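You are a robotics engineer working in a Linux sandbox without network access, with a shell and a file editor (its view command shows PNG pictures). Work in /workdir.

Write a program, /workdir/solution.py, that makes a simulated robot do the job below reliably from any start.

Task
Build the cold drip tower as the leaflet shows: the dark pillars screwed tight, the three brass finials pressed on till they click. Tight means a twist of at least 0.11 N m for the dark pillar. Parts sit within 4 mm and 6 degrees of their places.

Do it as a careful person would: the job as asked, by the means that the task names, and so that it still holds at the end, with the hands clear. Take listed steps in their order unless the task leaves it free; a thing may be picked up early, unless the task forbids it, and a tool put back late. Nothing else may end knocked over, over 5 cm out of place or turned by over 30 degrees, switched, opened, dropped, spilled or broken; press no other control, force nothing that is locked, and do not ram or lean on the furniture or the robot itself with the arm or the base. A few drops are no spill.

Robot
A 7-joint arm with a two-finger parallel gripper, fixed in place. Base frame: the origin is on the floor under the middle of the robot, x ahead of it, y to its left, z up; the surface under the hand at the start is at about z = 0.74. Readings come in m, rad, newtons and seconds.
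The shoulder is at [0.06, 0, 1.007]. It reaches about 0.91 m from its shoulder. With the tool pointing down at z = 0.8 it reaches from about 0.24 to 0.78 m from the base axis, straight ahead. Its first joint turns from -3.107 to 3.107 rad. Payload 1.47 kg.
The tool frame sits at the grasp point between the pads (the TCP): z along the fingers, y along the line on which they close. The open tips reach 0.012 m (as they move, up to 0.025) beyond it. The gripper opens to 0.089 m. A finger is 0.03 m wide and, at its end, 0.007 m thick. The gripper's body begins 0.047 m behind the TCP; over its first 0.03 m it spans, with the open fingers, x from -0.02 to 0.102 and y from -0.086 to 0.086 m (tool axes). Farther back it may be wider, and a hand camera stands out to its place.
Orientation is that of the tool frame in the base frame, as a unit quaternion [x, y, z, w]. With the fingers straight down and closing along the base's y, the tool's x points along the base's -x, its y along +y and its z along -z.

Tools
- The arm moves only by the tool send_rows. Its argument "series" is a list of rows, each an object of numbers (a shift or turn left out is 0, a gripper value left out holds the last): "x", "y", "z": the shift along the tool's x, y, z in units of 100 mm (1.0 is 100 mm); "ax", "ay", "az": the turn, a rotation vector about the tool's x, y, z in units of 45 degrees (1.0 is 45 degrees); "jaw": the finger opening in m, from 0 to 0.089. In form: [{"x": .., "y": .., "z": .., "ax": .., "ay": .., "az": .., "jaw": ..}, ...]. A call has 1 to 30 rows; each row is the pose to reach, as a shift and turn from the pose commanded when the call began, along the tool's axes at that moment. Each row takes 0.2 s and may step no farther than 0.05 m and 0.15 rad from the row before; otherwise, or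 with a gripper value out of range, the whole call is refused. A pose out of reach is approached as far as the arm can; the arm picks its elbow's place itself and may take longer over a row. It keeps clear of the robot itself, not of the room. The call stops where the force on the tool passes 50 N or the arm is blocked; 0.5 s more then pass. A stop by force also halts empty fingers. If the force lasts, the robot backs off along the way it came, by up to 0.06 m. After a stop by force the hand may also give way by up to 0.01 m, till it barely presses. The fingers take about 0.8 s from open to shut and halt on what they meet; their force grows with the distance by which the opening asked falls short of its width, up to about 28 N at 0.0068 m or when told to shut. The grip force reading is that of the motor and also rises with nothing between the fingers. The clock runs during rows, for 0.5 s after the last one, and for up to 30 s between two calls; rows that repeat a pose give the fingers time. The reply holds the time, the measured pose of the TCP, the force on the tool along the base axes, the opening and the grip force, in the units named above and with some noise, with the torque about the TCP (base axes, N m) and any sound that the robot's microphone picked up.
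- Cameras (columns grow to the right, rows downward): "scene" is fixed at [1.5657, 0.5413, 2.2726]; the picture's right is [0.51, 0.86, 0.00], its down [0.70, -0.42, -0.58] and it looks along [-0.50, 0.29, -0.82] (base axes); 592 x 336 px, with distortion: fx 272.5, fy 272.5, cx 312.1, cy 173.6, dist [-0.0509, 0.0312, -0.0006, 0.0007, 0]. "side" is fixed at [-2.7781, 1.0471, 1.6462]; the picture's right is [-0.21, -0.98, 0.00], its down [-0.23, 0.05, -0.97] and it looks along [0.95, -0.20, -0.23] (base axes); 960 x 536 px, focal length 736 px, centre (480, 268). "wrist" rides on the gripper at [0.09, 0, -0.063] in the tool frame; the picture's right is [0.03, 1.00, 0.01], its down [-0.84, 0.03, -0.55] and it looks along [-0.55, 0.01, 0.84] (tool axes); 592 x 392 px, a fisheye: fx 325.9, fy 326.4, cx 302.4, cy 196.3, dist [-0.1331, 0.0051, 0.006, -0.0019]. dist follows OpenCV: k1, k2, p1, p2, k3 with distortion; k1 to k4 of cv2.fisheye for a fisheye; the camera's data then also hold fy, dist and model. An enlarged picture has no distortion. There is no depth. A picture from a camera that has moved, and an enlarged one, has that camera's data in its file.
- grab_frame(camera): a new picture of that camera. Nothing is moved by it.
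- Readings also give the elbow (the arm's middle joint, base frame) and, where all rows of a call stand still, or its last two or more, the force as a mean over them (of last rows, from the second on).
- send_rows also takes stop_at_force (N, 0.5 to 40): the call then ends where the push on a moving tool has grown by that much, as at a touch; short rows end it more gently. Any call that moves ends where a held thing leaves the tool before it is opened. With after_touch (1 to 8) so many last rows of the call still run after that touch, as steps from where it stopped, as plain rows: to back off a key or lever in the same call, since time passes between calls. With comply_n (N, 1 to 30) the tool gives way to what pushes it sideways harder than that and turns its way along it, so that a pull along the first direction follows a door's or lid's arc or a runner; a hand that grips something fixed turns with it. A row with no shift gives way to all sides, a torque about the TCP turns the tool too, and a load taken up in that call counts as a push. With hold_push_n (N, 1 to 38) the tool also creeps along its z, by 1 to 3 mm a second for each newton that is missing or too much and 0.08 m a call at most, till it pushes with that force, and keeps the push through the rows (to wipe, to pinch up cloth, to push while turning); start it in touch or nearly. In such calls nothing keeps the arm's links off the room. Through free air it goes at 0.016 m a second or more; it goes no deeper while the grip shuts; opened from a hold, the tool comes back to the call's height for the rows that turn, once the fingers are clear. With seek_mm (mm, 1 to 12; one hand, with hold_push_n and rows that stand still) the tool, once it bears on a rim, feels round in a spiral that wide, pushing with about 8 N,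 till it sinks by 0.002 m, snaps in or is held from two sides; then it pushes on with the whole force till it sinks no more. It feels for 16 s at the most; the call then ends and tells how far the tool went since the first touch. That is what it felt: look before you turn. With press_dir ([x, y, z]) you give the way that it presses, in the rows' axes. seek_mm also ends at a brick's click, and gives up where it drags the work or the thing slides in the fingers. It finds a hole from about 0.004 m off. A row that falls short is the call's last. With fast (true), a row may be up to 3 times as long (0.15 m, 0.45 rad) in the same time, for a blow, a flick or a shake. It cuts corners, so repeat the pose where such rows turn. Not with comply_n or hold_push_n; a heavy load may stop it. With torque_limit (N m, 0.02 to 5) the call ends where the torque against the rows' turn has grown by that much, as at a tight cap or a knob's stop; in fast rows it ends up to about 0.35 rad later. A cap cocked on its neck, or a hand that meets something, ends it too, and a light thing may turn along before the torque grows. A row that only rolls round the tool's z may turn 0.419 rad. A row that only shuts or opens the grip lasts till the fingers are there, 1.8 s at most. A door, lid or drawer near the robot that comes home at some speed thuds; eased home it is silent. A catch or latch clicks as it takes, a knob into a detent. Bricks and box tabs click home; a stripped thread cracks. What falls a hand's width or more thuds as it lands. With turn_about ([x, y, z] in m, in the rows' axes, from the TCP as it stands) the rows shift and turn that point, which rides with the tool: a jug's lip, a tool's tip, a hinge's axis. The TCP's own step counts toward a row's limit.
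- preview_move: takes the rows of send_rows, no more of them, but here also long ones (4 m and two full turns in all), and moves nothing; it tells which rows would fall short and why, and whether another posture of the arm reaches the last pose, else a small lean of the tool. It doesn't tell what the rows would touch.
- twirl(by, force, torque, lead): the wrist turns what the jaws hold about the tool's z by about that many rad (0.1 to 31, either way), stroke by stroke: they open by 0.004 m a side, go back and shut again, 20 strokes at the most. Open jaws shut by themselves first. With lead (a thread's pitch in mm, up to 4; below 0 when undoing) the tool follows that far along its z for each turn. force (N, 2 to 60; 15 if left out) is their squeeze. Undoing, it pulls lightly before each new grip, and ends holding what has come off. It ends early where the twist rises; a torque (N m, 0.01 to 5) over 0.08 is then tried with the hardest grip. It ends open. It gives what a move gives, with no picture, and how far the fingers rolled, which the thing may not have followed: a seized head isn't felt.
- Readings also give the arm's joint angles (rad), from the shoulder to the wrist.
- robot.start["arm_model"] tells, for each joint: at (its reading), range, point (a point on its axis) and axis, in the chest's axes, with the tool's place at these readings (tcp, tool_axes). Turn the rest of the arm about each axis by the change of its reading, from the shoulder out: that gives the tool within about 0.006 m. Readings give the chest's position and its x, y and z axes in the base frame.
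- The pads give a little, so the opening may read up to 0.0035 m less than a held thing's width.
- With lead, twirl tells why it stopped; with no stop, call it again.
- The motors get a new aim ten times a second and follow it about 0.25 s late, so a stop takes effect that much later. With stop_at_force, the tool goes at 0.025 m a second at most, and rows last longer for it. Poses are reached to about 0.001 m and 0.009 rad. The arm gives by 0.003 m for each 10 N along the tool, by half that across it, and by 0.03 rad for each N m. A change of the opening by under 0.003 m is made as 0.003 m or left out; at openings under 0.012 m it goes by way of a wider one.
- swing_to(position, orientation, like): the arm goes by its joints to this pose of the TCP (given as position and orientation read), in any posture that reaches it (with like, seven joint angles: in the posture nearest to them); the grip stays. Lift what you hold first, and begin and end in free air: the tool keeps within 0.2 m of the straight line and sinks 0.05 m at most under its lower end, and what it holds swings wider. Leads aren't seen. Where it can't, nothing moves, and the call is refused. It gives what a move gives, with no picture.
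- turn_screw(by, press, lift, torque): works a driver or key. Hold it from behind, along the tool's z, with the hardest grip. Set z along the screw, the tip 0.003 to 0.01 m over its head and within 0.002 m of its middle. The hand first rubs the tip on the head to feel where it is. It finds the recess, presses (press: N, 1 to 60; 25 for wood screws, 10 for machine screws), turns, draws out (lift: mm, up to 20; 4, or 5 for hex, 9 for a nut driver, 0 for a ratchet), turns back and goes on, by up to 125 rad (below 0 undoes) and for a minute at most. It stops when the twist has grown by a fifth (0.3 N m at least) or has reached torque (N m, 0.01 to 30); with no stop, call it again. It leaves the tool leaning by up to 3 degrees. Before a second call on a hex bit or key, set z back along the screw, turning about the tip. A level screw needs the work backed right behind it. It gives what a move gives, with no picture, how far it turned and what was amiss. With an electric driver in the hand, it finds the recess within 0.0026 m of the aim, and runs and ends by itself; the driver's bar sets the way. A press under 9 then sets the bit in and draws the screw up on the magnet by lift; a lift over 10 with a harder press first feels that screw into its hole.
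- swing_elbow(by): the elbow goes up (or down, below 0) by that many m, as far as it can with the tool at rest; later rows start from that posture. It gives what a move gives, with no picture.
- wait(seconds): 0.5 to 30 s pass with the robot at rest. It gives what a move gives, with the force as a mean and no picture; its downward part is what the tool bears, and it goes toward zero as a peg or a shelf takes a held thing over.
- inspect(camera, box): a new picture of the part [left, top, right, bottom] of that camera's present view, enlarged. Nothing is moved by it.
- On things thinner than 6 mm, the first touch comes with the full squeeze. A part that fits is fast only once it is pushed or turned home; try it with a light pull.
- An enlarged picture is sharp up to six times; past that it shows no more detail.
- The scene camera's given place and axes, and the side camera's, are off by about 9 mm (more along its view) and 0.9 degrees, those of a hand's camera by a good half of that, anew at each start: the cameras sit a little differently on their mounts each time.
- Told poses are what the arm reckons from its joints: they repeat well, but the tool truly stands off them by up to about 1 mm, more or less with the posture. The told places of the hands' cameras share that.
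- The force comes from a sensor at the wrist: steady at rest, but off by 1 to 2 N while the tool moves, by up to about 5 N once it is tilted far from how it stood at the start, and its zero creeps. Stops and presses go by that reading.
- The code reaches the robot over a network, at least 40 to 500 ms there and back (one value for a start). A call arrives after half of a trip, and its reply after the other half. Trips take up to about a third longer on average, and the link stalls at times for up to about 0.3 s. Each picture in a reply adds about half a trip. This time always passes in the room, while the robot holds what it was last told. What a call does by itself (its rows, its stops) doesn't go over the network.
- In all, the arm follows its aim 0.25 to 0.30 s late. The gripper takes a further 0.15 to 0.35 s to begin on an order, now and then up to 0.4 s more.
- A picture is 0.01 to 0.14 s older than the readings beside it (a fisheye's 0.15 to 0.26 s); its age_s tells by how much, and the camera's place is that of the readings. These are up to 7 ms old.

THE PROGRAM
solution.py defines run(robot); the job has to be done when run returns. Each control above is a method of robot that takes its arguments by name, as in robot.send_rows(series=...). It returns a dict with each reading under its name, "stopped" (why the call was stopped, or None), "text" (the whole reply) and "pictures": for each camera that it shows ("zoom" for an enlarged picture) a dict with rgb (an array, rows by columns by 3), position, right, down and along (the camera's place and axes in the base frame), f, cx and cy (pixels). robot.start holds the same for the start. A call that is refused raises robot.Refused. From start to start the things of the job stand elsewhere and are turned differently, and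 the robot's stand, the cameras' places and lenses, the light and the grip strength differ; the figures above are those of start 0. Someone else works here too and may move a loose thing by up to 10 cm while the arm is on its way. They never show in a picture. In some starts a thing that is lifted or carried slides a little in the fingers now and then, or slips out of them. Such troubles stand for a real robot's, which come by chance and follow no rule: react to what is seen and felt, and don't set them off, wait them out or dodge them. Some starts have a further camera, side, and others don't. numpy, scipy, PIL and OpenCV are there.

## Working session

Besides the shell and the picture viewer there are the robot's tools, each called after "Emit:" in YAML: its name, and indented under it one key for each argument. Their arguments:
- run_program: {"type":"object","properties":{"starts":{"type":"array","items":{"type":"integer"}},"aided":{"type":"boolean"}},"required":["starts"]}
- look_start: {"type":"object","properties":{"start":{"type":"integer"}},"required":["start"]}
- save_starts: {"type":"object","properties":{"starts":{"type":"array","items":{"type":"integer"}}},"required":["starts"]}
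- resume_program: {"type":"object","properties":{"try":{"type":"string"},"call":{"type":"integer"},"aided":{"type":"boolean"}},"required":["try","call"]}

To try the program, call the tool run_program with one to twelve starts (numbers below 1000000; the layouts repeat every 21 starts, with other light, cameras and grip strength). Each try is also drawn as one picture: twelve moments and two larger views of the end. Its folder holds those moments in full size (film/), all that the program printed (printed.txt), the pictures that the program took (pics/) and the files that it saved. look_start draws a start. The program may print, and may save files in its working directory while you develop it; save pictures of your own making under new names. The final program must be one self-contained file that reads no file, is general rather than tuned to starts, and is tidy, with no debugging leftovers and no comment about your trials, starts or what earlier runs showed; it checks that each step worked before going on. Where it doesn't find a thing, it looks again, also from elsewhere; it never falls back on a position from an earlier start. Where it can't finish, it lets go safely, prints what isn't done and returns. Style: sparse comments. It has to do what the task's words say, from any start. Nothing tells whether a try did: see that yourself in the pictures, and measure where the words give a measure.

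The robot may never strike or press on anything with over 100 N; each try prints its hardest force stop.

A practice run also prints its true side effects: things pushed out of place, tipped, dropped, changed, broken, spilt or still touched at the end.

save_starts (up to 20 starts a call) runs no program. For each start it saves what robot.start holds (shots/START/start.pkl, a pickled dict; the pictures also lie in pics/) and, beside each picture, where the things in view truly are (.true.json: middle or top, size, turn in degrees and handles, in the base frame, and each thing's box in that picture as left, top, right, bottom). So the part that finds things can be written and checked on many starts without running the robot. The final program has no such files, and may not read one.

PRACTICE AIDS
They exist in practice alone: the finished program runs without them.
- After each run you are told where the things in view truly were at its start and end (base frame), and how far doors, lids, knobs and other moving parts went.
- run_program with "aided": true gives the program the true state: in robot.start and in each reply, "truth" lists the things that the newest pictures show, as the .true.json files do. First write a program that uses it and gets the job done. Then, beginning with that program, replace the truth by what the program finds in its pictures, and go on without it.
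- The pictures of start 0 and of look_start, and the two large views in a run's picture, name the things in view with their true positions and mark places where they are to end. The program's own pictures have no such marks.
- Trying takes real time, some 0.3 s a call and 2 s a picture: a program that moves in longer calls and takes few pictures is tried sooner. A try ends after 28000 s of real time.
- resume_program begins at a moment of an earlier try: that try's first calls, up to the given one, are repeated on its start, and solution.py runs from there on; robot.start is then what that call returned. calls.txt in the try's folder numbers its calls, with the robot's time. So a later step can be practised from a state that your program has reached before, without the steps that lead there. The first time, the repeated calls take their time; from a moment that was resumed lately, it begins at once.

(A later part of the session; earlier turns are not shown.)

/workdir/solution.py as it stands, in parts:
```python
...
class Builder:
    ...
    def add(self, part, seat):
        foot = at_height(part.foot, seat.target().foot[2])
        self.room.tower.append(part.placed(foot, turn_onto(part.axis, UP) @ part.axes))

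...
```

```bash
cd /workdir && cat src/50_eye.py
```

```text
# ---------------------------------------------------------------- finding things

class Eye:
    def __init__(self, hand):
        self.hand, self.robot, self.room, self.arm = hand, hand.robot, hand.room, hand.arm
        self.mount = np.zeros(6)
        self.neutral = 0.0         # the warmth of the table's colour
        self.stations = []         # poses over the table, each with what was first seen from there
        self.rejected = []         # guesses that proved wrong
        picture, (origin, axes) = self.robot.start["pictures"]["wrist"], hand.pose
        on_tool = {name: np.array(picture[name]) @ axes for name in ("right", "down", "along")}
        self.lens = View({**picture, **on_tool, "position": (picture["position"] - origin) @ axes}, self.mount)

    def view(self, picture):
        view, finger = View(picture, self.mount), finger_balls(self.hand.opening)
        for side in (-1, 1):
            view.hide(self.hand.pose[0] + (finger_corners(self.hand.opening) * [1, side, 1]) @ self.hand.pose[1].T)
            for ball in carried(finger[-3:] * [1, side, 1, 1], self.hand.pose):
                view.hide(ball[:3] + ball[3] * spokes(12, unit(view.origin - ball[:3])))
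        return view

    def frame(self):
        self.hand.rest()
        return self.view(self.robot.grab_frame(camera="wrist")["pictures"]["wrist"])

    def zoom(self, parts, margin=0.02):
        balls = np.vstack([part.seen_from(self.hand.pose).balls() for part in parts])
        balls = balls[self.lens.facing(balls[:, :3])]
        if not len(balls):
            return self.frame()
        pixels = self.lens.project(balls[:, :3])
        spread = ((balls[:, 3] + margin) / self.lens.pixel_size(balls[:, :3]))[:, None]
        rows, columns = self.lens.clear.shape
        limits = np.array([[0.15 * columns, 0], [0.85 * columns, rows]])
        low, high = np.clip([(pixels - spread).min(0), (pixels + spread).max(0)], *limits)
        middle = np.clip((low + high) / 2, limits[0] + 60, limits[1] - 60)
        box = np.r_[np.minimum(low, middle - 60), np.maximum(high, middle + 60)]
        self.hand.rest()
        return self.view(self.robot.inspect(camera="wrist", box=box.tolist())["pictures"]["zoom"])

    def viewpoint(self, point, distance, roll=0.0, lean=0.0, aside=0.0):
        axes = tool_axes(self.arm.azimuth(point) + roll, lean)
        return point - axes @ (self.lens.origin + self.lens.axes @ unit(np.array([aside, -0.2, 1])) * distance), axes

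    def go(self, pose):
        """Tries to bring the open hand to this viewpoint."""
        with contextlib.suppress(Trouble):
            if self.hand.fits(pose, OPEN):
                self.hand.travel(pose, OPEN)
                return True
        return False

    def look_at(self, point, distances=(0.3, 0.36, 0.44)):
        return any(self.go(self.viewpoint(point, far, 0, lean)) for far in distances for lean in (0, 0.3, 0.6))

    def sweep(self, azimuths, radius, height):
        """Frames of the table at this distance from the shoulder, taken from above."""
        pitch = angle_between(self.lens.axes[:, 2], UP) + 0.05 + np.arctan2(min(radius - 0.52, 0), height)
        if abs(self.arm.azimuth(self.hand.pose[0]) - azimuths[-1]) < abs(azimuths[-1] - azimuths[0]) / 2:
            azimuths = azimuths[::-1]
        views = []
        for azimuth in azimuths:
            axes = tool_axes(azimuth, pitch)
            camera = self.arm.place(azimuth, max(radius, 0.52), self.room.table + height)
            if self.go((camera - axes @ self.lens.origin, axes)):
                views.append(self.frame())
                self.stations.append((self.hand.aim, views[-1]))
        return views

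    def survey(self):
        """Finds the base, sets the camera right by it, and takes stock of the kit."""
        room = self.room
        room.fixtures, room.loose, self.stations = [post(room.table * UP, 0.3, 2)], [], []
        for azimuths in (np.arange(-70, 111, 20), np.arange(-160, 161, 16)):
            views = self.sweep(np.radians(azimuths), 0.52, 0.48)
            base = self.find_base(views)
            if base:
                break
        else:
            raise Trouble("the base is not to be seen")
        room.fixtures = [post(room.table * UP, 0.19, 2)] + leaflet_cylinders(views, stereo_points(views), room.table)
        sights = self.sight_inserts(base, [(0.42, 0, 0.4, 0), (0.36, 0, 0.2, 0.35), (0.36, 0, 0.2, -0.35),
                                           (0.35, 1.5, 0.5, 0), (0.36, 2.1, 0, 0), (0.35, -1.5, 0.5, 0)])
        base = self.calibrate(base, sights)
        views += self.sweep(self.arm.azimuth(base.foot) + np.radians(np.arange(-45, 66, 22)), 0.6, 0.45)
        self.take_stock(views)
        points = stereo_points(views)
        room.fixtures = leaflet_cylinders(views, points, room.table)
        room.fixtures += self.clutter(points)
        sights += self.sight_inserts(base, [(0.24, -2.1, 0, 0), (0.22, -1, 0.2, 0), (0.21, 0, 0, 0),
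                                            (0.22, 1, 0.2, 0), (0.24, 2.1, 0, 0)])
        self.calibrate(base, sights)
        room.homes = [copy.copy(part) for part in room.loose]

    def find_base(self, views):
        self.neutral = np.percentile([view.warmth[150:300, 200:400] for view in views], 25)
        shifts = disc(0.8, 5 * MM)
        guesses = [Part(BASE, size * MM, at_height(self.arm.shoulder, self.room.table)) for size in (0.91, 0.97, 1.03, 1.09)]
        found = search(guesses, views, shifts[norm(shifts) > 0.25], 8 * MM, self.neutral)
        return found[0] if found and found[0].score > 0.4 else None

    def sight_inserts(self, base, viewpoints):
        """Views of the base, each with the arm's joints and the pixels of the three inserts."""
        sights = []
        for viewpoint in viewpoints:
            if not self.go(self.viewpoint(base.top, *viewpoint)):
                continue
            views = [self.zoom([base], 0.012)]
            guesses = [Part(BASE, base.size * scale, base.foot) for scale in np.arange(0.92, 1.09, 0.02)]
            seen = search(guesses, views, disc(0.026, 2 * MM), 3 * MM)[0]
            seen = refine(seen, views, [5 * MM, 5 * MM, 0.01, 0.01, 0.01, 0], 3 * MM)
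            seen = refine(spin_to_holes(seen, views), views, [3 * MM, 3 * MM, 5 * MM, 0.01, 0.01, 0.03])
            if seen.score > 0.6:
                inserts = [refine(Part(INSERT, seen.size, place, seen.axes), views, [MM, MM, 0, 0, 0, 0], MM).foot
                           for place in seen.pillar_places(28)]
                sights.append((views[0], self.hand.joints, views[0].project(np.array(inserts)), seen))
        return sights

    def calibrate(self, base, sights):
        """Solves for the camera's mount, the base's place and the kit's scale, allowing for joint errors."""
        if len(sights) < 3:
            raise Trouble("the base is not seen well enough")

        def misses(state):
            inserts, errors = state[6:9] + state[9] * heading(state[10] + THIRDS), []
            for view, joints, pixels, _ in sights:
                view.remount(state[:6])
                (told, _, told_axes), (true, _, true_axes) = self.arm.forward(joints), self.arm.forward(joints + state[11:])
                skew = true_axes @ told_axes.T
                view.origin, view.axes = true[-1] + skew @ (view.origin - told[-1]), skew @ view.axes
                error = min((np.roll(pixels, k, 0) - view.project(inserts) for k in range(3)), key=np.linalg.norm)
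                errors.append(error * view.pixel_size(state[6:9]))
            return np.r_[np.ravel(errors) / (0.15 * MM), state[:6] / 0.008, state[11:] / 0.0012]

        spin = bearing(sights[0][3].axes[:, 0])
        state = np.r_[self.mount, base.at(28), PITCH_RADIUS * base.size, spin, np.zeros(7)]
        state = least_squares(misses, state, x_scale=0.01).x
        if np.std(misses(state)) > 4:
            raise Trouble("the views of the base do not agree")
        size = state[9] / PITCH_RADIUS
        base = Part(BASE, size, state[6:9] - 28 * size * UP, turn(state[10] * UP))
        for part in self.room.loose:
            part.size, part.foot = size, part.foot + (base.foot[2] - self.room.table) * UP
        self.mount, self.room.table, self.room.tower = state[:6], base.foot[2], [base]
        for view in [self.lens] + [view for _, view in self.stations]:
            view.remount(self.mount)
        return base

    def clutter(self, points):
        """Posts for the low things that stand on the table round the kit, and for the kit's racks."""
        room, known = self.room, self.room.cylinders()
        kit = np.vstack([part.cylinders() for part in room.loose + room.tower])
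        points = np.array([point for point in points if point[2] < room.table + 0.14 and clearance(np.r_[point, 0.035], known) > 0
                           and clearance(np.r_[at_height(point, room.table), 0.09], kit) > 0])
        posts = [post(at_height(point, room.table), point[2] - room.table + 0.035, 0.015)
                 for point in points if (norm(points - point) < 0.025).sum() > 3]
        for part in room.loose:
            if part.kind in (DARK, PALE, CUP) and not part.lying:
                posts.append(post(at_height(part.foot, room.table), 20 * part.size, 0.045))
            if part.kind is CUP and not part.lying:
                posts.append(post(at_height(part.foot, room.table), 57 * part.size, 27 * part.size))
        return posts

    def resting_ways(self, kind, height, lying):
        """The part as it may rest this high over the table, with its middle over the origin."""
        size = self.room.tower[0].size
        part = Part(kind, size, (self.room.table + height * size) * UP)
        axes = np.sin(kind.on_side) * spokes(16) + np.cos(kind.on_side) * UP
        return [part.pointed(part.at(kind.radius - 0.4), axis) for axis in axes] if lying else [part]

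    def places(self, middle, radius, step=3 * MM):
        places = at_height(middle, 0) + disc(radius, step)
        reach = self.arm.reach(places)
        aside = wrap(self.arm.azimuth(places) - self.arm.azimuth(self.room.tower[0].foot))
        return places[(reach > 0.17) & (reach < 0.92) & (np.abs(aside) < 1.45)]

    def take_stock(self, views):
        room = self.room
        for kind in KIT:
            board = [part.foot for part in room.loose if part.kind is DARK and kind in (CUP, PALE)]
            places = self.places(np.median(board, 0), 0.22) if board else self.places(room.tower[0].foot, 0.72)
            found = self.candidates(self.resting_ways(kind, kind.rest, kind is FINIAL), views, places, kind.count + 4)
            found = [part for part in found if part.score > (0.2 if board else 0.3)]
            if kind is FINIAL and len(found) > kind.count:
                found = sorted(found[:5], key=lambda part: not (self.look_at(part.middle) and self.confirm(part)))
            room.loose += found[:kind.count]

    def candidates(self, guesses, views, places, count):
        """The likeliest parts at these places that are none of the known ones, the best first."""
        kind, found = guesses[0].kind, []
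        places = places[self.unoccupied(guesses[0], places)]
        if kind is FINIAL:
            views = [view.silhouettes(at_height(view.origin, self.room.table), self.neutral) for view in views]
        for part in search(guesses, views, places, 4 * MM, self.neutral, count):
            part = refine(part, nearest(views, part.middle), self.slack(part), 3 * MM)
            tint = tint_scores(part[None], views, self.neutral)[0]
            part.score = edge_scores(part[None], views, 2 * MM)[0] * min(1, tint / 0.7)
            if kind in (DARK, PALE) and (shade(part, nearest(views, part.middle)) < -0.3) != (kind is DARK):
                part.score *= 0.7
            found.append(part)
        return sorted(found, key=lambda part: -part.score)

    def strays(self, lost, views, places):
        """Poses that the part may have where the views show most new edges."""
        room, base, found, total = self.room, self.room.tower[0], [], 0
        spots = places[norm((places - base.foot)[:, :2]) > base.radius] + (room.table + 0.7 * lost.radius) * UP
        for view in views:
            edges = view.edge_field(1)
            blur = 0.35 * lost.kind.height * lost.size / view.pixel_size(at_height(view.origin, room.table))
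            edges = cv2.GaussianBlur(np.dstack([norm(edges[..., :2]), view.clear]), (0, 0), blur)
            total += lookup(edges, view.project(spots[None]))[0] * (unit(spots - view.origin) @ view.axes[:, 2:] > 0.7)
        novelty = total[:, 0] / (total[:, 1] + 0.5) / (0.3 + norm((spots - lost.middle)[:, :2]))
        novelty *= 0.7 ** self.rejections(lost.kind, spots)
        for _ in range(6):
            spot = spots[novelty.argmax()]
            novelty[norm(spots - spot) < 0.03 + 0.4 * lost.kind.height * lost.size] = 0
            found += hunt(lost, nearest(views, spot), at_height(spot, room.table), 0.04, 1)
        return found

    def seek(self, lost):
        """Looks for a part that is not where it was, first about that place and then all over the table."""
        room, kind, views, changes = self.room, lost.kind, [], []
        stations = sorted((station for station in self.stations if self.hand.fits(station[0], OPEN)),
                          key=lambda station: norm((station[1].origin - lost.middle)[:2]))
        for batch, radius in ((stations[:5], 0.25), (stations[5:], 1.2)):
            for pose, earlier in sorted(batch, key=lambda station: self.arm.azimuth(station[0][0])):
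                if self.go(pose):
                    views.append(self.frame().without(room.tower[1:]))
                    changes.append(views[-1].since(earlier, room.table).without(room.tower * (room.plate.kind is SHELF), 6 * MM))
            if not views:
                continue
            guesses = self.strays(lost, changes, self.places(lost.middle, radius, 0.01))
            for way in {(kind.rest, False), (0, kind is FINIAL)}:
                guesses += self.candidates(self.resting_ways(kind, *way), views, self.places(lost.middle, radius), 4)
            for guess in guesses:
                guess.score *= (not self.is_other(guess, lost)) * 0.7 ** self.rejections(kind, guess.middle)
            guesses = [guess for guess in sorted(guesses, key=lambda guess: -guess.score)[:4] if guess.score > 0.25]
            if norm((lost.middle - room.plate.foot)[:2]) < 0.15:
                crown = at_height(room.plate.top, max(part.top[2] for part in room.tower) - 0.025)
                guesses = [lost.resting(crown, UP)] * bool(crown[2] > room.plate.top[2]) + guesses
                guesses += [lost.resting(spot, UP) for spot in room.plate.top + 0.05 * spokes(3)]
            tried = []
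            for guess in guesses:
                if all(norm(guess.middle - other.middle) > 0.015 for other in tried):
                    if seen := self.examine(guess):
                        return room.loose.insert(0, seen)
                    tried.append(guess)
            self.rejected += tried

    def find(self, kind):
        """A loose part of this kind; when none is known, the table is searched from more and more places."""
        base = self.room.tower[0]
        for radius, height in ((0.42, 0.58), (0.66, 0.42), (None, None)):
            if part := next((part for part in self.room.loose if part.kind is kind), None):
                return part
            if radius:
                self.sweep(self.arm.azimuth(base.foot) + np.radians(np.arange(-60, 81, 20)), radius, height)
                self.seek(Part(kind, base.size, base.foot))
        raise Stuck(f"no {kind.name} is to be seen")

    def rejections(self, kind, spots):
        return sum(norm(other.middle - spots) < 0.01 + other.radius for other in self.rejected if other.kind is kind)

    def unoccupied(self, part, shifts):
        """For each shift, whether the part would be clear of the known parts there."""
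        free = np.ones(len(shifts), bool)
        for other in self.room.loose + self.room.tower:
            near = np.flatnonzero(norm(part.middle + shifts - other.middle) < 0.2)
            balls = np.c_[part.middle + shifts[near], np.full(len(near), 0.65 * part.radius)]
            free[near] &= gaps(balls, other.cylinders()) > 0
        return free

    def is_other(self, seen, part):
        """Whether what was taken for the part is another one that is known, or lies inside one."""
        room, core = self.room, np.r_[seen.middle, 0.5 * min(seen.radius, norm(seen.top - seen.middle))]
        nested = not seen.lying and norm((seen.middle - room.plate.foot)[:2]) < 0.01
        solids = room.tower[:1] if nested else [other for other in room.tower if other.radius > 0.015]
        return (any(clearance(np.r_[seen.middle, 2 * MM], other.cylinders()) < 0 for other in room.loose if other is not part)
                or any(clearance(core, other.cylinders()) < 0 for other in solids)
                or any(norm(other.middle - seen.middle) < 0.012 for other in room.tower))

    @staticmethod
    def slack(part):
        """How far a loose part may be off its resting way."""
        if part.kind is SHELF:
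            return [5 * MM, 5 * MM, 5 * MM, 0.1, 0.1, 0.03]
        return [4 * MM, 4 * MM, 0.1 * MM, 0.002, 0.002, 0.2 * part.lying]

    def confirm(self, part):
        """Looks closely at a loose part below the hand; gives it as it is seen, or None."""
        views, guesses, fits = [self.zoom([part], 0.025)], [part], []
        if part.kind is FINIAL:
            views = [views[0].silhouettes(part.middle, np.percentile(views[0].warmth, 30))]
            guesses = [part.nudged(np.r_[0, 0, 0, angle * UP]) for angle in np.arange(24) * np.pi / 12]
        for guess in [part] + search(guesses, views, disc(0.022, MM), 1.5 * MM):
            if part.kind is SHELF:
                guess = spin_to_holes(refine(guess, views, self.slack(part), 6 * MM), views)
            fits.append(refine(guess, views, self.slack(part)))
        seen = max(fits, key=lambda fit: fit.score)
        sure = seen.score > (0.8 if part.kind is FINIAL else 0.6)
        return seen if sure and not self.is_other(seen, part) else None

    def examine(self, part):
        """Looks at a part from all round; gives it as it lies, any way up, or None."""
        room, views, fits = self.room, [], []
        for roll in (-2.3, -0.8, 0.8, 2.3):
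            poses = (self.viewpoint(part.middle, far, roll, lean) for far in (0.27, 0.34, 0.42) for lean in (-0.1, 0.2, 0.5, -0.4))
            if any(map(self.go, poses)):
                view = self.zoom([part], 0.03 + 0.3 * part.kind.height * part.size)
                views.append(view.without([other for other in room.tower if other.top[2] > part.middle[2] + 0.03
                                           and norm(other.top - view.origin) < norm(part.middle - view.origin)]))
        if len(views) < 2:
            return None
        shapes = [view.silhouettes(part.middle, np.percentile(view.warmth, 30)) for view in views if part.kind is FINIAL]
        for sights in filter(None, (views, shapes)):
            guesses = hunt(part, sights, at_height(part.middle, max(part.bottom - 0.012, room.table)), 0.04, 2)
            for guess in guesses[:1]:
                guesses += hunt(part, sights, at_height(guess.middle, max(guess.bottom, room.table) - 3 * MM), 0.014, 2)
            for guess in guesses:
                seen = refine(spin_to_holes(guess, sights) if part.kind is SHELF else guess, sights, [3 * MM] * 3 + [0.1] * 3)
                if seen.bottom > room.table - 0.2 * seen.radius - 3 * MM and not self.is_other(seen, part):
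                    fits.append(seen.placed(seen.foot, score=(guess.score + seen.score) / 2))
        seen = max(fits, key=lambda fit: fit.score - 0.01 * fit.tilt, default=None)
        if not seen or seen.score < (0.5 if part.kind in GLASS else 0.78 if part.kind is FINIAL else 0.65):
            return None
        if part.kind is FINIAL and abs(seen.tilt - FINIAL.on_side) < 0.3 and seen.bottom < room.table + 3 * MM:
            seen = seen.nudged(np.r_[0, 0, 0, (FINIAL.on_side - seen.tilt) * unit(np.cross(UP, seen.axis))])
        known = [seen] + [other for other in room.loose + room.tower if other is not part]
        self.map_racks(seen, [view.without(known) for view in views])
        return seen

    def map_racks(self, part, views):
        """Notes the spots beside the part that have the colour of wood in every view."""
        room, spots = self.room, at_height(part.middle, self.room.table + 11 * MM) + disc(0.07, 5 * MM)
        spots = spots[gaps(np.c_[spots, np.full(len(spots), 3 * MM)], np.vstack(room.fixtures + [part.cylinders()])) > 0]
        if len(spots):
            warmth, clear = np.array([lookup(np.dstack([view.warmth, view.clear]), view.project(spots[None]))[0] for view in views]).T
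            wood = ((warmth > self.neutral + 0.3) | (clear < 1)).all(1) & ((clear == 1).sum(1) > 1)
            room.racks = [post(at_height(spot, room.table), 15 * part.size, 3 * MM) for spot in spots[wood]]

    def measure(self, part, tilt=0.0005):
        """Looks closely at a part of the tower; gives it as it is seen about its place, or None."""
        covers = [other for other in self.room.tower if other.foot[2] > part.foot[2] + 5 * MM and other.top[2] > part.top[2]]
        views = [self.zoom([part], 0.01).without(covers + self.hand.load)]
        slack = [3 * MM, 3 * MM] + ([MM, tilt, tilt, 0.05] if part.kind.holes else [0, tilt, tilt, 0])
        guesses = [part] + search([part], views, disc(0.012, MM), 1.5 * MM)
        fits = [refine(guess, views, slack) for guess in guesses]
        seen = fits[1] if fits[1].score > fits[0].score + 0.1 else fits[0]
        seen.foot[2] = part.foot[2]
        return seen if seen.score > 0.5 and views[0].origin[2] > part.top[2] + 0.02 else None

    def track(self):
        """Sets the whole tower right by its topmost plate; tells whether that is seen."""
        if seen := self.measure(self.room.plate):
            self.room.move_tower(seen)
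        return bool(seen)

    def check_tower(self):
        """Looks down at the tower, which may have been shifted or turned."""
        plate = self.room.plate
        if not self.look_at(plate.top, (0.35, 0.3, 0.44)):
            raise Trouble("the tower cannot be looked at")
        views = [self.frame().without(self.hand.load)]
        seen = search([plate], views, disc(0.14, 2 * MM), 3 * MM)[0]
        seen = refine(seen, views, [3 * MM, 3 * MM, 0, 0, 0, 0], 3 * MM)
        if seen.score > 0.45:
            views.append(self.zoom([seen]).without(self.hand.load))
            standing = [part for part in self.room.tower if part.middle[2] > plate.top[2]]
            marks = [next((part for part in standing if norm((part.foot - place)[:2]) < 0.01),
                          Part(STUD if plate.kind is SHELF else INSERT, plate.size, place))
                     for place in plate.pillar_places(plate.kind.holes[0][1])]
            angles = np.radians(np.arange(-60, 60, 0.5))
            turns = turn(angles[:, None] * UP)
            fits = sum(edge_scores(mark.placed(seen.foot + turns @ (mark.foot - plate.foot)), views, 2 * MM) for mark in marks)
            self.room.move_tower(seen.placed(seen.foot, turns[fits.argmax()] @ plate.axes))
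        self.track()

    def measure_held(self):
        """Sees how the part sits in the fingers, where it may have slid or swung."""
        hand = self.hand
        part, axes, fingers = hand.load[0], hand.pose[1], carried(finger_balls(hand.opening), hand.pose)

        def possible(place):
            return part.kind is SHELF or clearance(fingers, place.cylinders()) > -5 * MM

        views = [self.zoom([part, part.placed(part.foot - SLIDE * UP)], 0.012)]
        slack = [MM, 0.5 * MM, MM, 0.004, 0.02, 0.03 * (part.kind is SHELF)]
        pivot = hand.pose[0] + (fingertip(hand.opening) - 8 * MM) * axes[:, 2]
        swings = [turn(angle * axes[:, 1]) for angle in np.arange(-0.3, 0.31, 0.03)]
        swung = [part.placed(pivot + swing @ (part.foot - pivot), swing @ part.axes) for swing in swings]
        drops = [down * MM * -UP for down in range(-8, 56) if possible(part.placed(part.foot - down * MM * UP))] or [np.zeros(3)]
        slides = [drop + across * MM * np.cross(UP, axes[:, 1]) for drop in drops for across in range(-2, 3)]
        guesses = [part] + search([part], views, np.array(drops), 1.5 * MM) + search(swung, views, np.array(slides), 1.5 * MM)
        seen, *others = (refine(guess, views, slack, frame=axes) for guess in guesses)
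        other = max(others, key=lambda fit: fit.score)
        if other.score > max(seen.score * possible(seen) + (0.025 if part.kind in (DARK, PALE) else 0.12), 0.62):
            seen = other
        if seen.score > 0.45:
            hand.held = seen.seen_from(hand.pose)
```

```bash
cd /workdir && cat src/20_view.py
```

```text
# ---------------------------------------------------------------- pictures

class View:
    """A wrist picture with its camera, corrected by the error (shift, turn) of its mount."""

    def __init__(self, picture, mount):
        self.picture = picture
        self.tones = np.log(np.asarray(picture["rgb"], np.float32) + 25)
        self.warmth = self.tones[..., 0] - self.tones[..., 2]
        self.focal = np.array([picture["f"], picture.get("fy", picture["f"])])
        self.middle = np.array([picture["cx"], picture["cy"]]) - 0.5
        self.fisheye = list(picture["dist"]) if picture.get("model") == "fisheye" else None
        self.clear = np.ones(self.tones.shape[:2], np.float32)
        self.fresh = 1.0
        self.remount(mount)

    def remount(self, mount):
        told = np.stack([self.picture[name] for name in ("right", "down", "along")], 1)
        self.origin = self.picture["position"] + told @ mount[:3]
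        self.axes = told @ turn(mount[3:])

    def project(self, points):
        local = (points - self.origin) @ self.axes
        if self.fisheye is None:
            flat = local[..., :2] / np.maximum(local[..., 2:], 1e-4)
        else:
            off = np.hypot(local[..., 0], local[..., 1]) + 1e-12
            angle = np.arctan2(off, local[..., 2])
            bent = angle * np.polyval(np.r_[self.fisheye[::-1], 1], angle ** 2)
            flat = local[..., :2] * (np.where(angle < 0.93, bent, 9) / off)[..., None]
        return flat * self.focal + self.middle

    def rays(self, pixels):
        flat = cv2.fisheye.undistortPoints(((pixels - self.middle) / self.focal)[None], np.eye(3), np.array(self.fisheye))
        return unit(np.c_[flat[0], np.ones(len(pixels))] @ self.axes.T)

    def facing(self, points, least=0.7):
        return np.flatnonzero(unit(points - self.origin) @ self.axes[:, 2] > least)

    def pixel_size(self, point):
        return norm(point - self.origin) / self.focal[0]

    def hide(self, points):
        """Marks what lies behind the hull of these points as not to be seen."""
        pixels = self.project(points[self.facing(points, 0.6 if self.fisheye else 0.3)])
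        if len(pixels) > 2:
            cv2.fillConvexPoly(self.clear, cv2.convexHull(np.round(pixels).astype(np.int32)), 0)

    def without(self, parts, margin=1.5 * MM):
        """The same view with these parts blotted out."""
        view = copy.copy(self)
        view.clear = self.clear.copy()
        for cylinder in (cylinder for part in parts for cylinder in part.cylinders()):
            rim = cylinder[:3] + (cylinder[7] + margin) * spokes(24, cylinder[3:6])
            view.hide(np.vstack([rim, rim + cylinder[6] * cylinder[3:6]]))
        return view

    def since(self, earlier, level):
        """The same view, in which edges count only where it differs from an earlier one from the same place."""
        rays = self.rays(np.indices(self.clear.shape)[::-1].reshape(2, -1).T.copy())
        points = self.origin + rays * ((level - self.origin[2]) / np.minimum(rays[:, 2:], -0.1))
        before = lookup(earlier.tones, earlier.project(points).reshape(*self.clear.shape, 2))
        now, before = (cv2.GaussianBlur(tones, (0, 0), 1) for tones in (self.tones, before))
        now -= np.median(now - before, (0, 1))
        change = norm(now - np.clip(now, cv2.erode(before, None), cv2.dilate(before, None)))
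        view = copy.copy(self)
        view.fresh = cv2.dilate(np.clip(cv2.blur(change, (3, 3)) / 0.04 - 0.7, 0, 1), None, iterations=3)
        return view

    def edge_field(self, blur):
        """Direction of the edges as a doubled angle, about 1 long at any clear edge."""
        smooth = cv2.GaussianBlur(self.tones, (0, 0), blur)
        across, down = (cv2.Sobel(smooth, cv2.CV_32F, *order, scale=blur / 8) for order in ((1, 0), (0, 1)))
        xx, yy, xy = (across ** 2).sum(2), (down ** 2).sum(2), (across * down).sum(2)
        weight = self.clear * self.fresh / (xx + yy + 0.04 ** 2)
        return np.dstack([(xx - yy) * weight, 2 * xy * weight, self.clear])

    def silhouettes(self, point, neutral):
        """The same view with nothing in it but the shapes of brass things, free of reflections."""
        width = int(2 * MM / self.pixel_size(point)) * 2 + 1
        glare = (self.picture["rgb"][..., 0] > 248).astype(np.float32)
        glare *= cv2.blur(glare, (12 * width, 12 * width)) < 0.3
        brass = np.clip(cv2.GaussianBlur(self.warmth + 0.8 * glare, (0, 0), 0.7) - neutral, 0.25, 0.8)
        brass = cv2.morphologyEx(brass, cv2.MORPH_CLOSE, cv2.getStructuringElement(cv2.MORPH_ELLIPSE, (width, width)))
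        view = copy.copy(self)
        view.tones, view.warmth = np.dstack([brass] * 3), brass + neutral - 0.25
        return view


def lookup(image, pixels):
    return cv2.remap(image, pixels.astype(np.float32), None, cv2.INTER_LINEAR)


def nearest(views, point):
    return sorted(views, key=lambda view: norm(view.origin - point))[:4]


def arc(radius, first, last, spacing):
    count = int(np.sqrt(radius * 20) * np.radians(last - first) / spacing) + 1
    angles = np.radians(first + (last - first) * (np.arange(count) + 0.5) / count)
    return [(np.cos(angle), side * np.sin(angle)) for angle in angles for side in (-1, 1)]


@functools.cache
def edge_points(kind, spacing, holes):
    """Places and directions of the edges: to the front, sideways, along the axis, across the ray, along x and y."""
    circles = [(*ring, 0, 0) for ring in kind.rings]
    circles += [(*hole, 180, x, y) for hole in kind.holes if holes for x, y, _ in PITCH_RADIUS * heading(THIRDS)]
    rows = [[(radius * cos, radius * sin, height, 0, x, y), (-sin, cos, 0, 0, 0, 0)]
            for radius, height, seen, x, y in circles for cos, sin in arc(radius, 0, seen, spacing)]
    rows += [[(0, radius * sin, height, radius * cos, 0, 0), (0, cos, 0, -sin, 0, 0)]
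             for radius, height, first, last in kind.domes for cos, sin in arc(radius, first, last, spacing)]
    rows += [[(0, side * radius, height, 0, 0, 0), (0, 0, 1, 0, 0, 0)] for radius, bottom, top in kind.flanks
             for height in np.linspace(bottom, top, int((top - bottom) / spacing) + 2) for side in (-1, 1)]
    return np.moveaxis(np.array(rows), 1, 0)


@functools.cache
def unhidden(kind, spacing, holes):
    """Which edge points the part leaves in sight, when seen at every tenth degree from its axis."""
    points, angles = edge_points(kind, spacing, holes)[0][:, :3], np.radians(np.arange(5, 190, 10))
    rays = np.stack([np.sin(angles) * np.sign(np.cos(angles)), 0 * angles, np.cos(angles)], 1)
    probes = points[:, None] + np.arange(2, 90, 2)[:, None] * rays[:, None, None]
    radii, tops = np.array([(0, 0.7)] + kind.stack + [(0, np.inf)]).T
    inside = norm(probes[..., :2]) < radii[np.searchsorted(tops - 0.5, probes[..., 2])] - 1.2
    return ~inside.any(2) | (kind in GLASS + [FINIAL])


def outline(part, view, spacing, holes=True):
    """For each place of the part: pixels along its edges, their normals, and their shares of its length."""
    places, directions = edge_points(part.kind, spacing, holes)
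    ray = unit(view.origin - np.atleast_2d(part.middle))
    side, upward = unit(np.cross(part.axis, ray) + 1e-9), np.clip((ray * part.axis).sum(1), -1, 1)
    front = np.cross(side, part.axis) * np.where(upward < 0, -1, 1)[:, None]
    frames = np.stack(np.broadcast_arrays(front, side, part.axis, np.cross(ray, side), part.axes[..., 0], part.axes[..., 1]), 1)
    points, directions = part.foot[..., None, :] + part.size * places @ frames, directions @ frames
    pixels = view.project(points)
    along = unit(view.project(points + 1e-4 * directions) - pixels + 1e-12)
    lengths = np.sqrt(1.001 - (directions * unit(points - view.origin)).sum(2) ** 2)
    lengths *= 1e-6 + unhidden(part.kind, spacing, holes)[np.degrees(np.arccos(upward)).astype(int) // 10]
    return pixels, along[..., ::-1] * [1, -1], lengths / lengths.sum(1, keepdims=True)


def edge_scores(crowd, views, step):
    """How well the outline lies on edges, from 0 to 1, for each place of a part."""
    total, seen = np.zeros((2, len(crowd.foot)))
    for view in views:
        near = view.facing(crowd.middle)
        if not len(near):
            continue
        edges = view.edge_field(max(0.8, 0.4 * step / np.median(view.pixel_size(crowd.foot[near]))))
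        for batch in np.array_split(near, len(near) // 1000 + 1):
            pixels, normals, shares = outline(crowd[batch], view, 4 if crowd.kind is FINIAL else 9, False)
            found, (nx, ny) = lookup(edges, pixels), np.moveaxis(normals, 2, 0)
            total[batch] += (shares * (found[..., 0] * (nx * nx - ny * ny) + found[..., 1] * 2 * nx * ny)).sum(1)
            seen[batch] += (shares * found[..., 2]).sum(1)
    return total / np.maximum(seen, np.clip(0.8 * seen.max(initial=0), min(0.3 * len(views), 1), 1.5))


def tint_scores(crowd, views, neutral):
    """How well the colours are met, from 0 to 1, for each place of a part."""
    total, seen = np.zeros((2, len(crowd.kind.tints), len(crowd.foot)))
    for view in views:
        warmth = np.dstack([view.warmth, view.clear])
        near = view.facing(crowd.middle)
        for batch in np.array_split(near, len(near) // 20000 + 1) if len(near) else []:
            for index, (radius, height, tint) in enumerate(crowd.kind.tints):
                ring = crowd.size * (height * crowd.axis + radius * spokes(8 if radius else 1, crowd.axis))
                found = lookup(warmth, view.project(crowd.foot[batch, None] + ring))
                excess = found[..., 0] - neutral
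                met = np.clip(excess / 0.15 - 0.6 if tint else 2 - excess / 0.17, 0, 1)
                total[index, batch] += (met * found[..., 1]).mean(1) / (BAND_SHOWN if tint and crowd.kind in GLASS else 1)
                seen[index, batch] += found[..., 1].mean(1)
    return ((total + 0.02) / (seen + 0.05)).min(0)


def edge_offsets(view, pixels, normals, reach):
    """Distance in pixels along each normal to the likeliest edge, and that edge's weight."""
    reach = max(reach, 1.5)
    step = max(0.5, reach / 12)
    offsets = np.arange(-np.ceil(reach / step) - 3, np.ceil(reach / step) + 4) * step
    line = pixels[:, None] + offsets[:, None] * normals[:, None]
    along = normals[:, None, ::-1] * [1, -1]
    tones = sum(np.exp(0.5 * lookup(view.tones, line + k * along)) for k in (-2, -1, 0, 1, 2))
    slope = norm(ndimage.gaussian_filter1d(tones, max(1, 1 / step), 1, order=1)) / step
    slope /= tones.mean((1, 2))[:, None]
    before, here, after = slope[:, 2:-4], slope[:, 3:-3], slope[:, 4:-2]
    strength = here / (here + 0.02)
    merit = strength * (here >= before) * (here > after) * np.exp(-(offsets[3:-3] / reach) ** 2)
    best = np.arange(len(pixels)), merit.argmax(1)
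    fine = 0.5 * (after - before)[best] / np.maximum((2 * here - before - after)[best], 1e-9)
    clear = lookup(view.clear, line[:, 3:-3]).min(1) > 0.9
    weight = np.clip(here[best] / 0.012 - 0.4, 0, 1) * (merit[best] > 0) * clear
    return offsets[3:-3][best[1]] + np.clip(fine, -1, 1) * step, weight, clear


def refine(part, views, slack, reach=2 * MM, frame=np.eye(3)):
    """Fits the outline to the edges; slack is the doubt about its shift and turn along frame's axes."""
    basis = np.kron(np.eye(2), frame) * slack
    state, fitted = np.zeros(6), part
    for width in np.geomspace(reach, 0.6 * MM, 6):
        slopes, misses, weights, met, seen = [], [], [], 0, 0
        for view in views:
            (pixels,), (normals,), (shares,) = outline(fitted, view, 2)
            pixel = view.pixel_size(fitted.middle)
            miss, weight, clear = edge_offsets(view, pixels, normals, width / pixel)
            moved = [outline(part.nudged(basis @ (state + step)), view, 2)[0][0] for step in 1e-3 * np.eye(6)]
            slopes.append(((np.array(moved) - pixels) * normals).sum(2).T * 1e3 * pixel)
            misses.append(miss * pixel)
            weights.append(weight * shares / shares.max() / (0.5 * MM + pixel) ** 2)
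            met += shares @ (weight * (np.abs(miss) * pixel < 0.4 * MM + 0.5 * pixel))
            seen += shares @ clear
        slope, miss, weight = np.vstack(slopes), np.concatenate(misses), np.concatenate(weights)
        change = np.zeros(6)
        for spread in (1, 0.5, 0.3, 0.3):
            trust = weight / (1 + ((miss - slope @ change) / (spread * width)) ** 2)
            change = np.linalg.solve((slope.T * trust) @ slope + np.eye(6), (slope.T * trust) @ miss - state)
        state += change
        fitted = part.nudged(basis @ state)
        fitted.score = met / max(seen, 0.3)
    return fitted


def search(guesses, views, shifts, step, neutral=None, count=1):
    """The best distinct places of a part among the guesses, each tried at all the shifts."""
    found = []
    for guess in guesses:
        feet = guess.foot + shifts
        tint = np.ones(len(feet)) if neutral is None else tint_scores(guess.placed(feet), views, neutral)
        feet, tint = feet[tint > 0.41], tint[tint > 0.41]
        scores = edge_scores(guess.placed(feet), views, step) * np.minimum(1, tint / 0.7)
        for _ in range(count if len(feet) else 0):
            best = scores.argmax()
            found.append(guess.placed(feet[best], score=scores[best]))
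            scores[norm(feet - feet[best]) < 1.6 * guess.kind.radius * guess.size] = -1
    distinct = []
    for part in sorted(found, key=lambda part: -part.score):
        if all(norm(part.middle - other.middle) > 1.6 * part.kind.radius * part.size for other in distinct):
            distinct.append(part)
    return distinct[:count]


def hunt(part, views, spot, spread, count):
    """The likeliest distinct poses of a part that rests any way up about this spot, or a little higher."""
    chance, half = np.random.default_rng(0), part.kind.height / 2 * part.size
    coarse, lever = min(8 * MM, 0.45 * half + 0.1 * part.radius), max(half, part.radius)
    axes = unit(chance.normal(size=(30000, 3)) * [1, 1, 0.5]) + chance.choice([0, 0, 0, 0, 0, 2, 9, -9], (30000, 1)) * UP
    spots = spot + spread * (chance.choice(disc(1, 0.02), len(axes)) + (chance.random((len(axes), 1)) ** 2 - 0.1) * UP)
    crowd = part.resting(spots, unit(np.abs(axes) * UP + axes + 2 * UP if part.kind is SHELF else axes))
    scores, found = edge_scores(crowd, views, coarse), []
    while len(found) < count and scores.max() > 0:
        first = crowd[scores.argmax()]
        alike = np.flatnonzero((norm(crowd.middle - first.middle) < lever) & (crowd.axis @ first.axis > 0) & (scores > 0))
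        leaders, scores[alike] = crowd[alike[np.argsort(-scores[alike])[:100]]], 0
        for step in np.geomspace(coarse, 1.5 * MM, 8):
            noise = chance.normal(size=(3, len(leaders.foot), 2000 // len(leaders.foot), 3))
            noise[:2] *= np.linspace(0, 0.8 * step, noise.shape[2])[:, None]
            middles = leaders.middle[:, None] + 0.7 * noise[0] + 0.6 * noise[2, ..., :1] * noise[1]
            young = part.pointed(middles.reshape(-1, 3), unit(leaders.axis[:, None] + noise[1] / lever).reshape(-1, 3))
            merits = edge_scores(young, views, step).reshape(noise.shape[1:3])
            kept = np.argsort(-merits.max(1))[:len(merits) * 2 // 3 + 1]
            leaders = young[kept * merits.shape[1] + merits[kept].argmax(1)]
        found.append(part.placed(leaders.foot[0], leaders.axes[0], merits.max()))
    return sorted(found, key=lambda pose: -pose.score)


def spin_to_holes(part, views):
    """The base or a shelf, turned about its axis so that its holes lie on the dark spots."""
    angles = np.radians(np.arange(360))
    rings = np.array([PITCH_RADIUS + off for off in (-1.5, 1.5, -8, 8)])[:, None, None] * heading(angles)
    points = part.at(part.kind.holes[0][1]) + part.size * rings @ part.axes.T
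    darkness = np.zeros(360)
    for view in views:
        pixels = view.project(points)
        red = lookup(view.tones, pixels)[..., 0]
        darkness += (red[2:].min(0) - red[:2].mean(0)) * (lookup(view.clear, pixels).min(0) > 0.9)
    darkness = ndimage.gaussian_filter1d(darkness.reshape(3, 120).sum(0), 2, mode="wrap")
    return part.placed(part.foot, part.axes @ turn(angles[darkness.argmax()] * UP))


def shade(pillar, views):
    """How much lighter a standing pillar is than the board round its foot."""
    points = np.stack([np.linspace(pillar.at(60), pillar.at(110), 12), pillar.at(5) + 19 * MM * spokes(12)])
    reds = [lookup(view.tones, view.project(points))[..., 0] for view in views]
    return np.median([np.median(body) - np.percentile(board, 70) for body, board in reds])


def stereo_points(views):
    """Points of the room that two successive views have in common."""
    sift, features, points = cv2.SIFT_create(contrastThreshold=0.015), [], []
    for view in views:
        spots, looks = sift.detectAndCompute(view.picture["rgb"], view.clear.astype(np.uint8))
        if len(spots) > 2:
            features.append((view.origin, view.rays(np.array([spot.pt for spot in spots]) - 0.25), looks))
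    for (here, rays, looks), (there, next_rays, next_looks) in zip(features, features[1:]):
        meeting = np.abs(unit(np.cross(rays, there - here)) @ next_rays.T) < 0.007
        for pair in cv2.BFMatcher().knnMatch(looks, next_looks, 2, mask=meeting.astype(np.uint8)):
            if len(pair) == 2 and pair[0].distance < min(0.6 * pair[1].distance, 250):
                ray, other = rays[pair[0].queryIdx], next_rays[pair[0].trainIdx]
                points.append(here + np.linalg.lstsq(np.c_[ray, -other], there - here, rcond=None)[0][0] * ray)
    return np.reshape(points, (-1, 3))


def paper_edge(views, line, outward):
    """How far beyond this line on the leaflet its light paper ends."""
    offsets, fall, seen = np.arange(-40, 60) * MM, 0, 5
    for view in views:
        strip = lookup(np.dstack([view.tones[..., 0], view.clear]), view.project(line[:, None] + offsets[:, None] * outward))
        inner, outer = strip[:, :-6], strip[:, 6:]
        clear = inner[..., 1] * outer[..., 1] > 0.99
        fall, seen = fall + ((inner - outer)[..., 0] * clear).sum(0), seen + clear.sum(0)
    return offsets[6:][np.argmax(fall / seen)] if max(fall / seen) > 0.12 else 0.03


def leaflet_cylinders(views, points, table):
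    """The leaflet, which is the largest sloping plane among the points, as a pile of level cylinders."""
    points = points[(points[:, 2] > table + 0.02) & (points[:, 2] < table + 0.35) & (norm(points[:, :2]) < 1.2)]
    sheet, chance = [], np.random.default_rng(0)
    for _ in range(2000 if len(points) > 40 else 0):
        a, b, c = chance.choice(points, 3, replace=False)
        normal = unit(np.cross(b - a, c - a) + 1e-12)
        near = points[(np.abs((points - a) @ normal) < 5 * MM) & (norm(points - (a + b + c) / 3) < 0.3)]
        if len(near) > len(sheet) and 0.2 < abs(normal[2]) < 0.85:
            sheet = near
    if len(sheet) < 40:
        return []
    middle = sheet.mean(0)
    normal = np.linalg.svd(sheet - middle, full_matrices=False)[2][2]
    across = unit(np.cross(UP, normal))
    slope = np.cross(normal, across)
    line = middle + np.outer(table - middle[2] + np.arange(0.004, 0.3, 0.012), slope / slope[2])
    left, right = np.percentile((sheet - middle) @ across, [1, 99])
    left -= paper_edge(views, line + left * across, -across)
    right += paper_edge(views, line + right * across, across)
    return [np.r_[point + left * across, across, right - left, 8 * MM] for point in line]
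```

```bash
cd /workdir && cat src/*.py > solution.py && python3 -m py_compile solution.py && python3 - <<'E'
import ast,re,collections
s=open('solution.py').read(); t=ast.parse(s)
words=collections.Counter(re.findall(r'[A-Za-z_]\w*',s))
names=set()
for n in ast.walk(t):
    if isinstance(n,(ast.FunctionDef,ast.ClassDef)): names.add(n.name)
    if isinstance(n,(ast.Import,ast.ImportFrom)):
        for a in n.names: names.add((a.asname or a.name).split('.')[0])
    if isinstance(n,ast.Attribute) and isinstance(n.ctx,ast.Store): names.add(n.attr)
for n in t.body:
    if isinstance(n,ast.Assign):
        for x in ast.walk(n.targets[0]):
            if isinstance(x,ast.Name): names.add(x.id)
print('unused',[n for n in names if words[n]<2])
for f in ast.walk(t):
    if isinstance(f,ast.FunctionDef):
        st={x.id for x in ast.walk(f) if isinstance(x,ast.Name) and isinstance(x.ctx,ast.Store)}|{a.arg for a in f.args.args}
        ld={x.id for x in ast.walk(f) if isinstance(x,ast.Name) and isinstance(x.ctx,ast.Load)}
        u=st-ld-{'_','self'}
        if u: print(f.name,u)
print(max(map(len,s.splitlines())), len(s.splitlines()), sum(len(l)>130 for l in s.splitlines()))
print([l for l in s.splitlines() if 'print(' in l or 'open(' in l or 'truth' in l])
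E
grep -n -i -A6 "twirl" runs/040_start68/calls.txt | head -20; grep -i "twirl\|rolled" runs/040_start68/log.txt | cut -c1-400 | head; ls runs/040_start68 | grep -v "^[vp][0-9]" | head -40
```

```text
unused ['__getitem__', 'run']
140 1894 6
['        print("The tower is built.")', '        print(f"Stopped: {reason}. Not done: {\', \'.join(seat.kind.name for seat in builder.seats())}.")']
124:124 283.9 s twirl
125-125 285.1 s send_rows
126-126 286.7 s send_rows
127-127 287.9 s send_rows
128-128 290.1 s send_rows
129-129 291.4 s swing_to
130-130 292.3 s send_rows
--
152:152 397.4 s twirl
153-153 398.6 s send_rows
154-154 400.2 s send_rows
155-155 401.5 s send_rows
156-156 403.5 s send_rows
157-157 405.0 s swing_to
158-158 406.0 s send_rows
--
177:177 507.6 s twirl
178-178 508.8 s send_rows
179-179 510.4 s send_rows
180-180 511.6 s send_rows
#124 284s secure>screw twirl {'by': 22, 'force': 15, 'torque': 0.15, 'lead': 1.25} p[479.8,448.2,868.1] F[0.0,-0.1,-0.0] T[0.0,0.02,0.01] w30.4 q[0.6,0.6,0.2,1.5,-0.1,1.1,0.4] fingers rolled: 15.603 strokes: 8 stopped: the twist at the wrist rose to the torque asked for
  twirl 124  [0.1,0.0,0.0] fingers rolled: 15.603 strokes: 8 stopped: the twist at the wrist rose to the torque asked for
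#152 397s secure>screw twirl {'by': 22, 'force': 15, 'torque': 0.15, 'lead': 1.25} p[379.2,405.1,866.0] F[-0.1,-0.5,0.2] T[0.07,0.0,0.0] w30.4 q[0.4,0.3,0.5,2.0,-0.2,0.9,-0.6] fingers rolled: 15.848 strokes: 8 stopped: the twist at the wrist rose to the torque asked for
  twirl 152  [0.1,-0.5,0.2] fingers rolled: 15.848 strokes: 8 stopped: the twist at the wrist rose to the torque asked for
#177 508s secure>screw twirl {'by': 22, 'force': 15, 'torque': 0.15, 'lead': 1.25} p[466.8,338.3,867.7] F[0.2,-0.7,0.2] T[0.08,0.04,0.01] w30.4 q[0.3,0.3,0.4,1.9,-0.2,0.9,-0.6] fingers rolled: 15.848 strokes: 8 stopped: the twist at the wrist rose to the torque asked for
  twirl 177  [0.2,-0.6,0.2] fingers rolled: 15.848 strokes: 8 stopped: the twist at the wrist rose to the torque asked for
calls.txt
end.pkl
film
film.png
log.txt
pics
printed.txt
solution.py
start.pkl
state1.pkl
state10.pkl
state11.pkl
state12.pkl
state13.pkl
state14.pkl
state15.pkl
state16.pkl
state17.pkl
state2.pkl
state3.pkl
state4.pkl
state5.pkl
state6.pkl
state7.pkl
state8.pkl
state9.pkl
```

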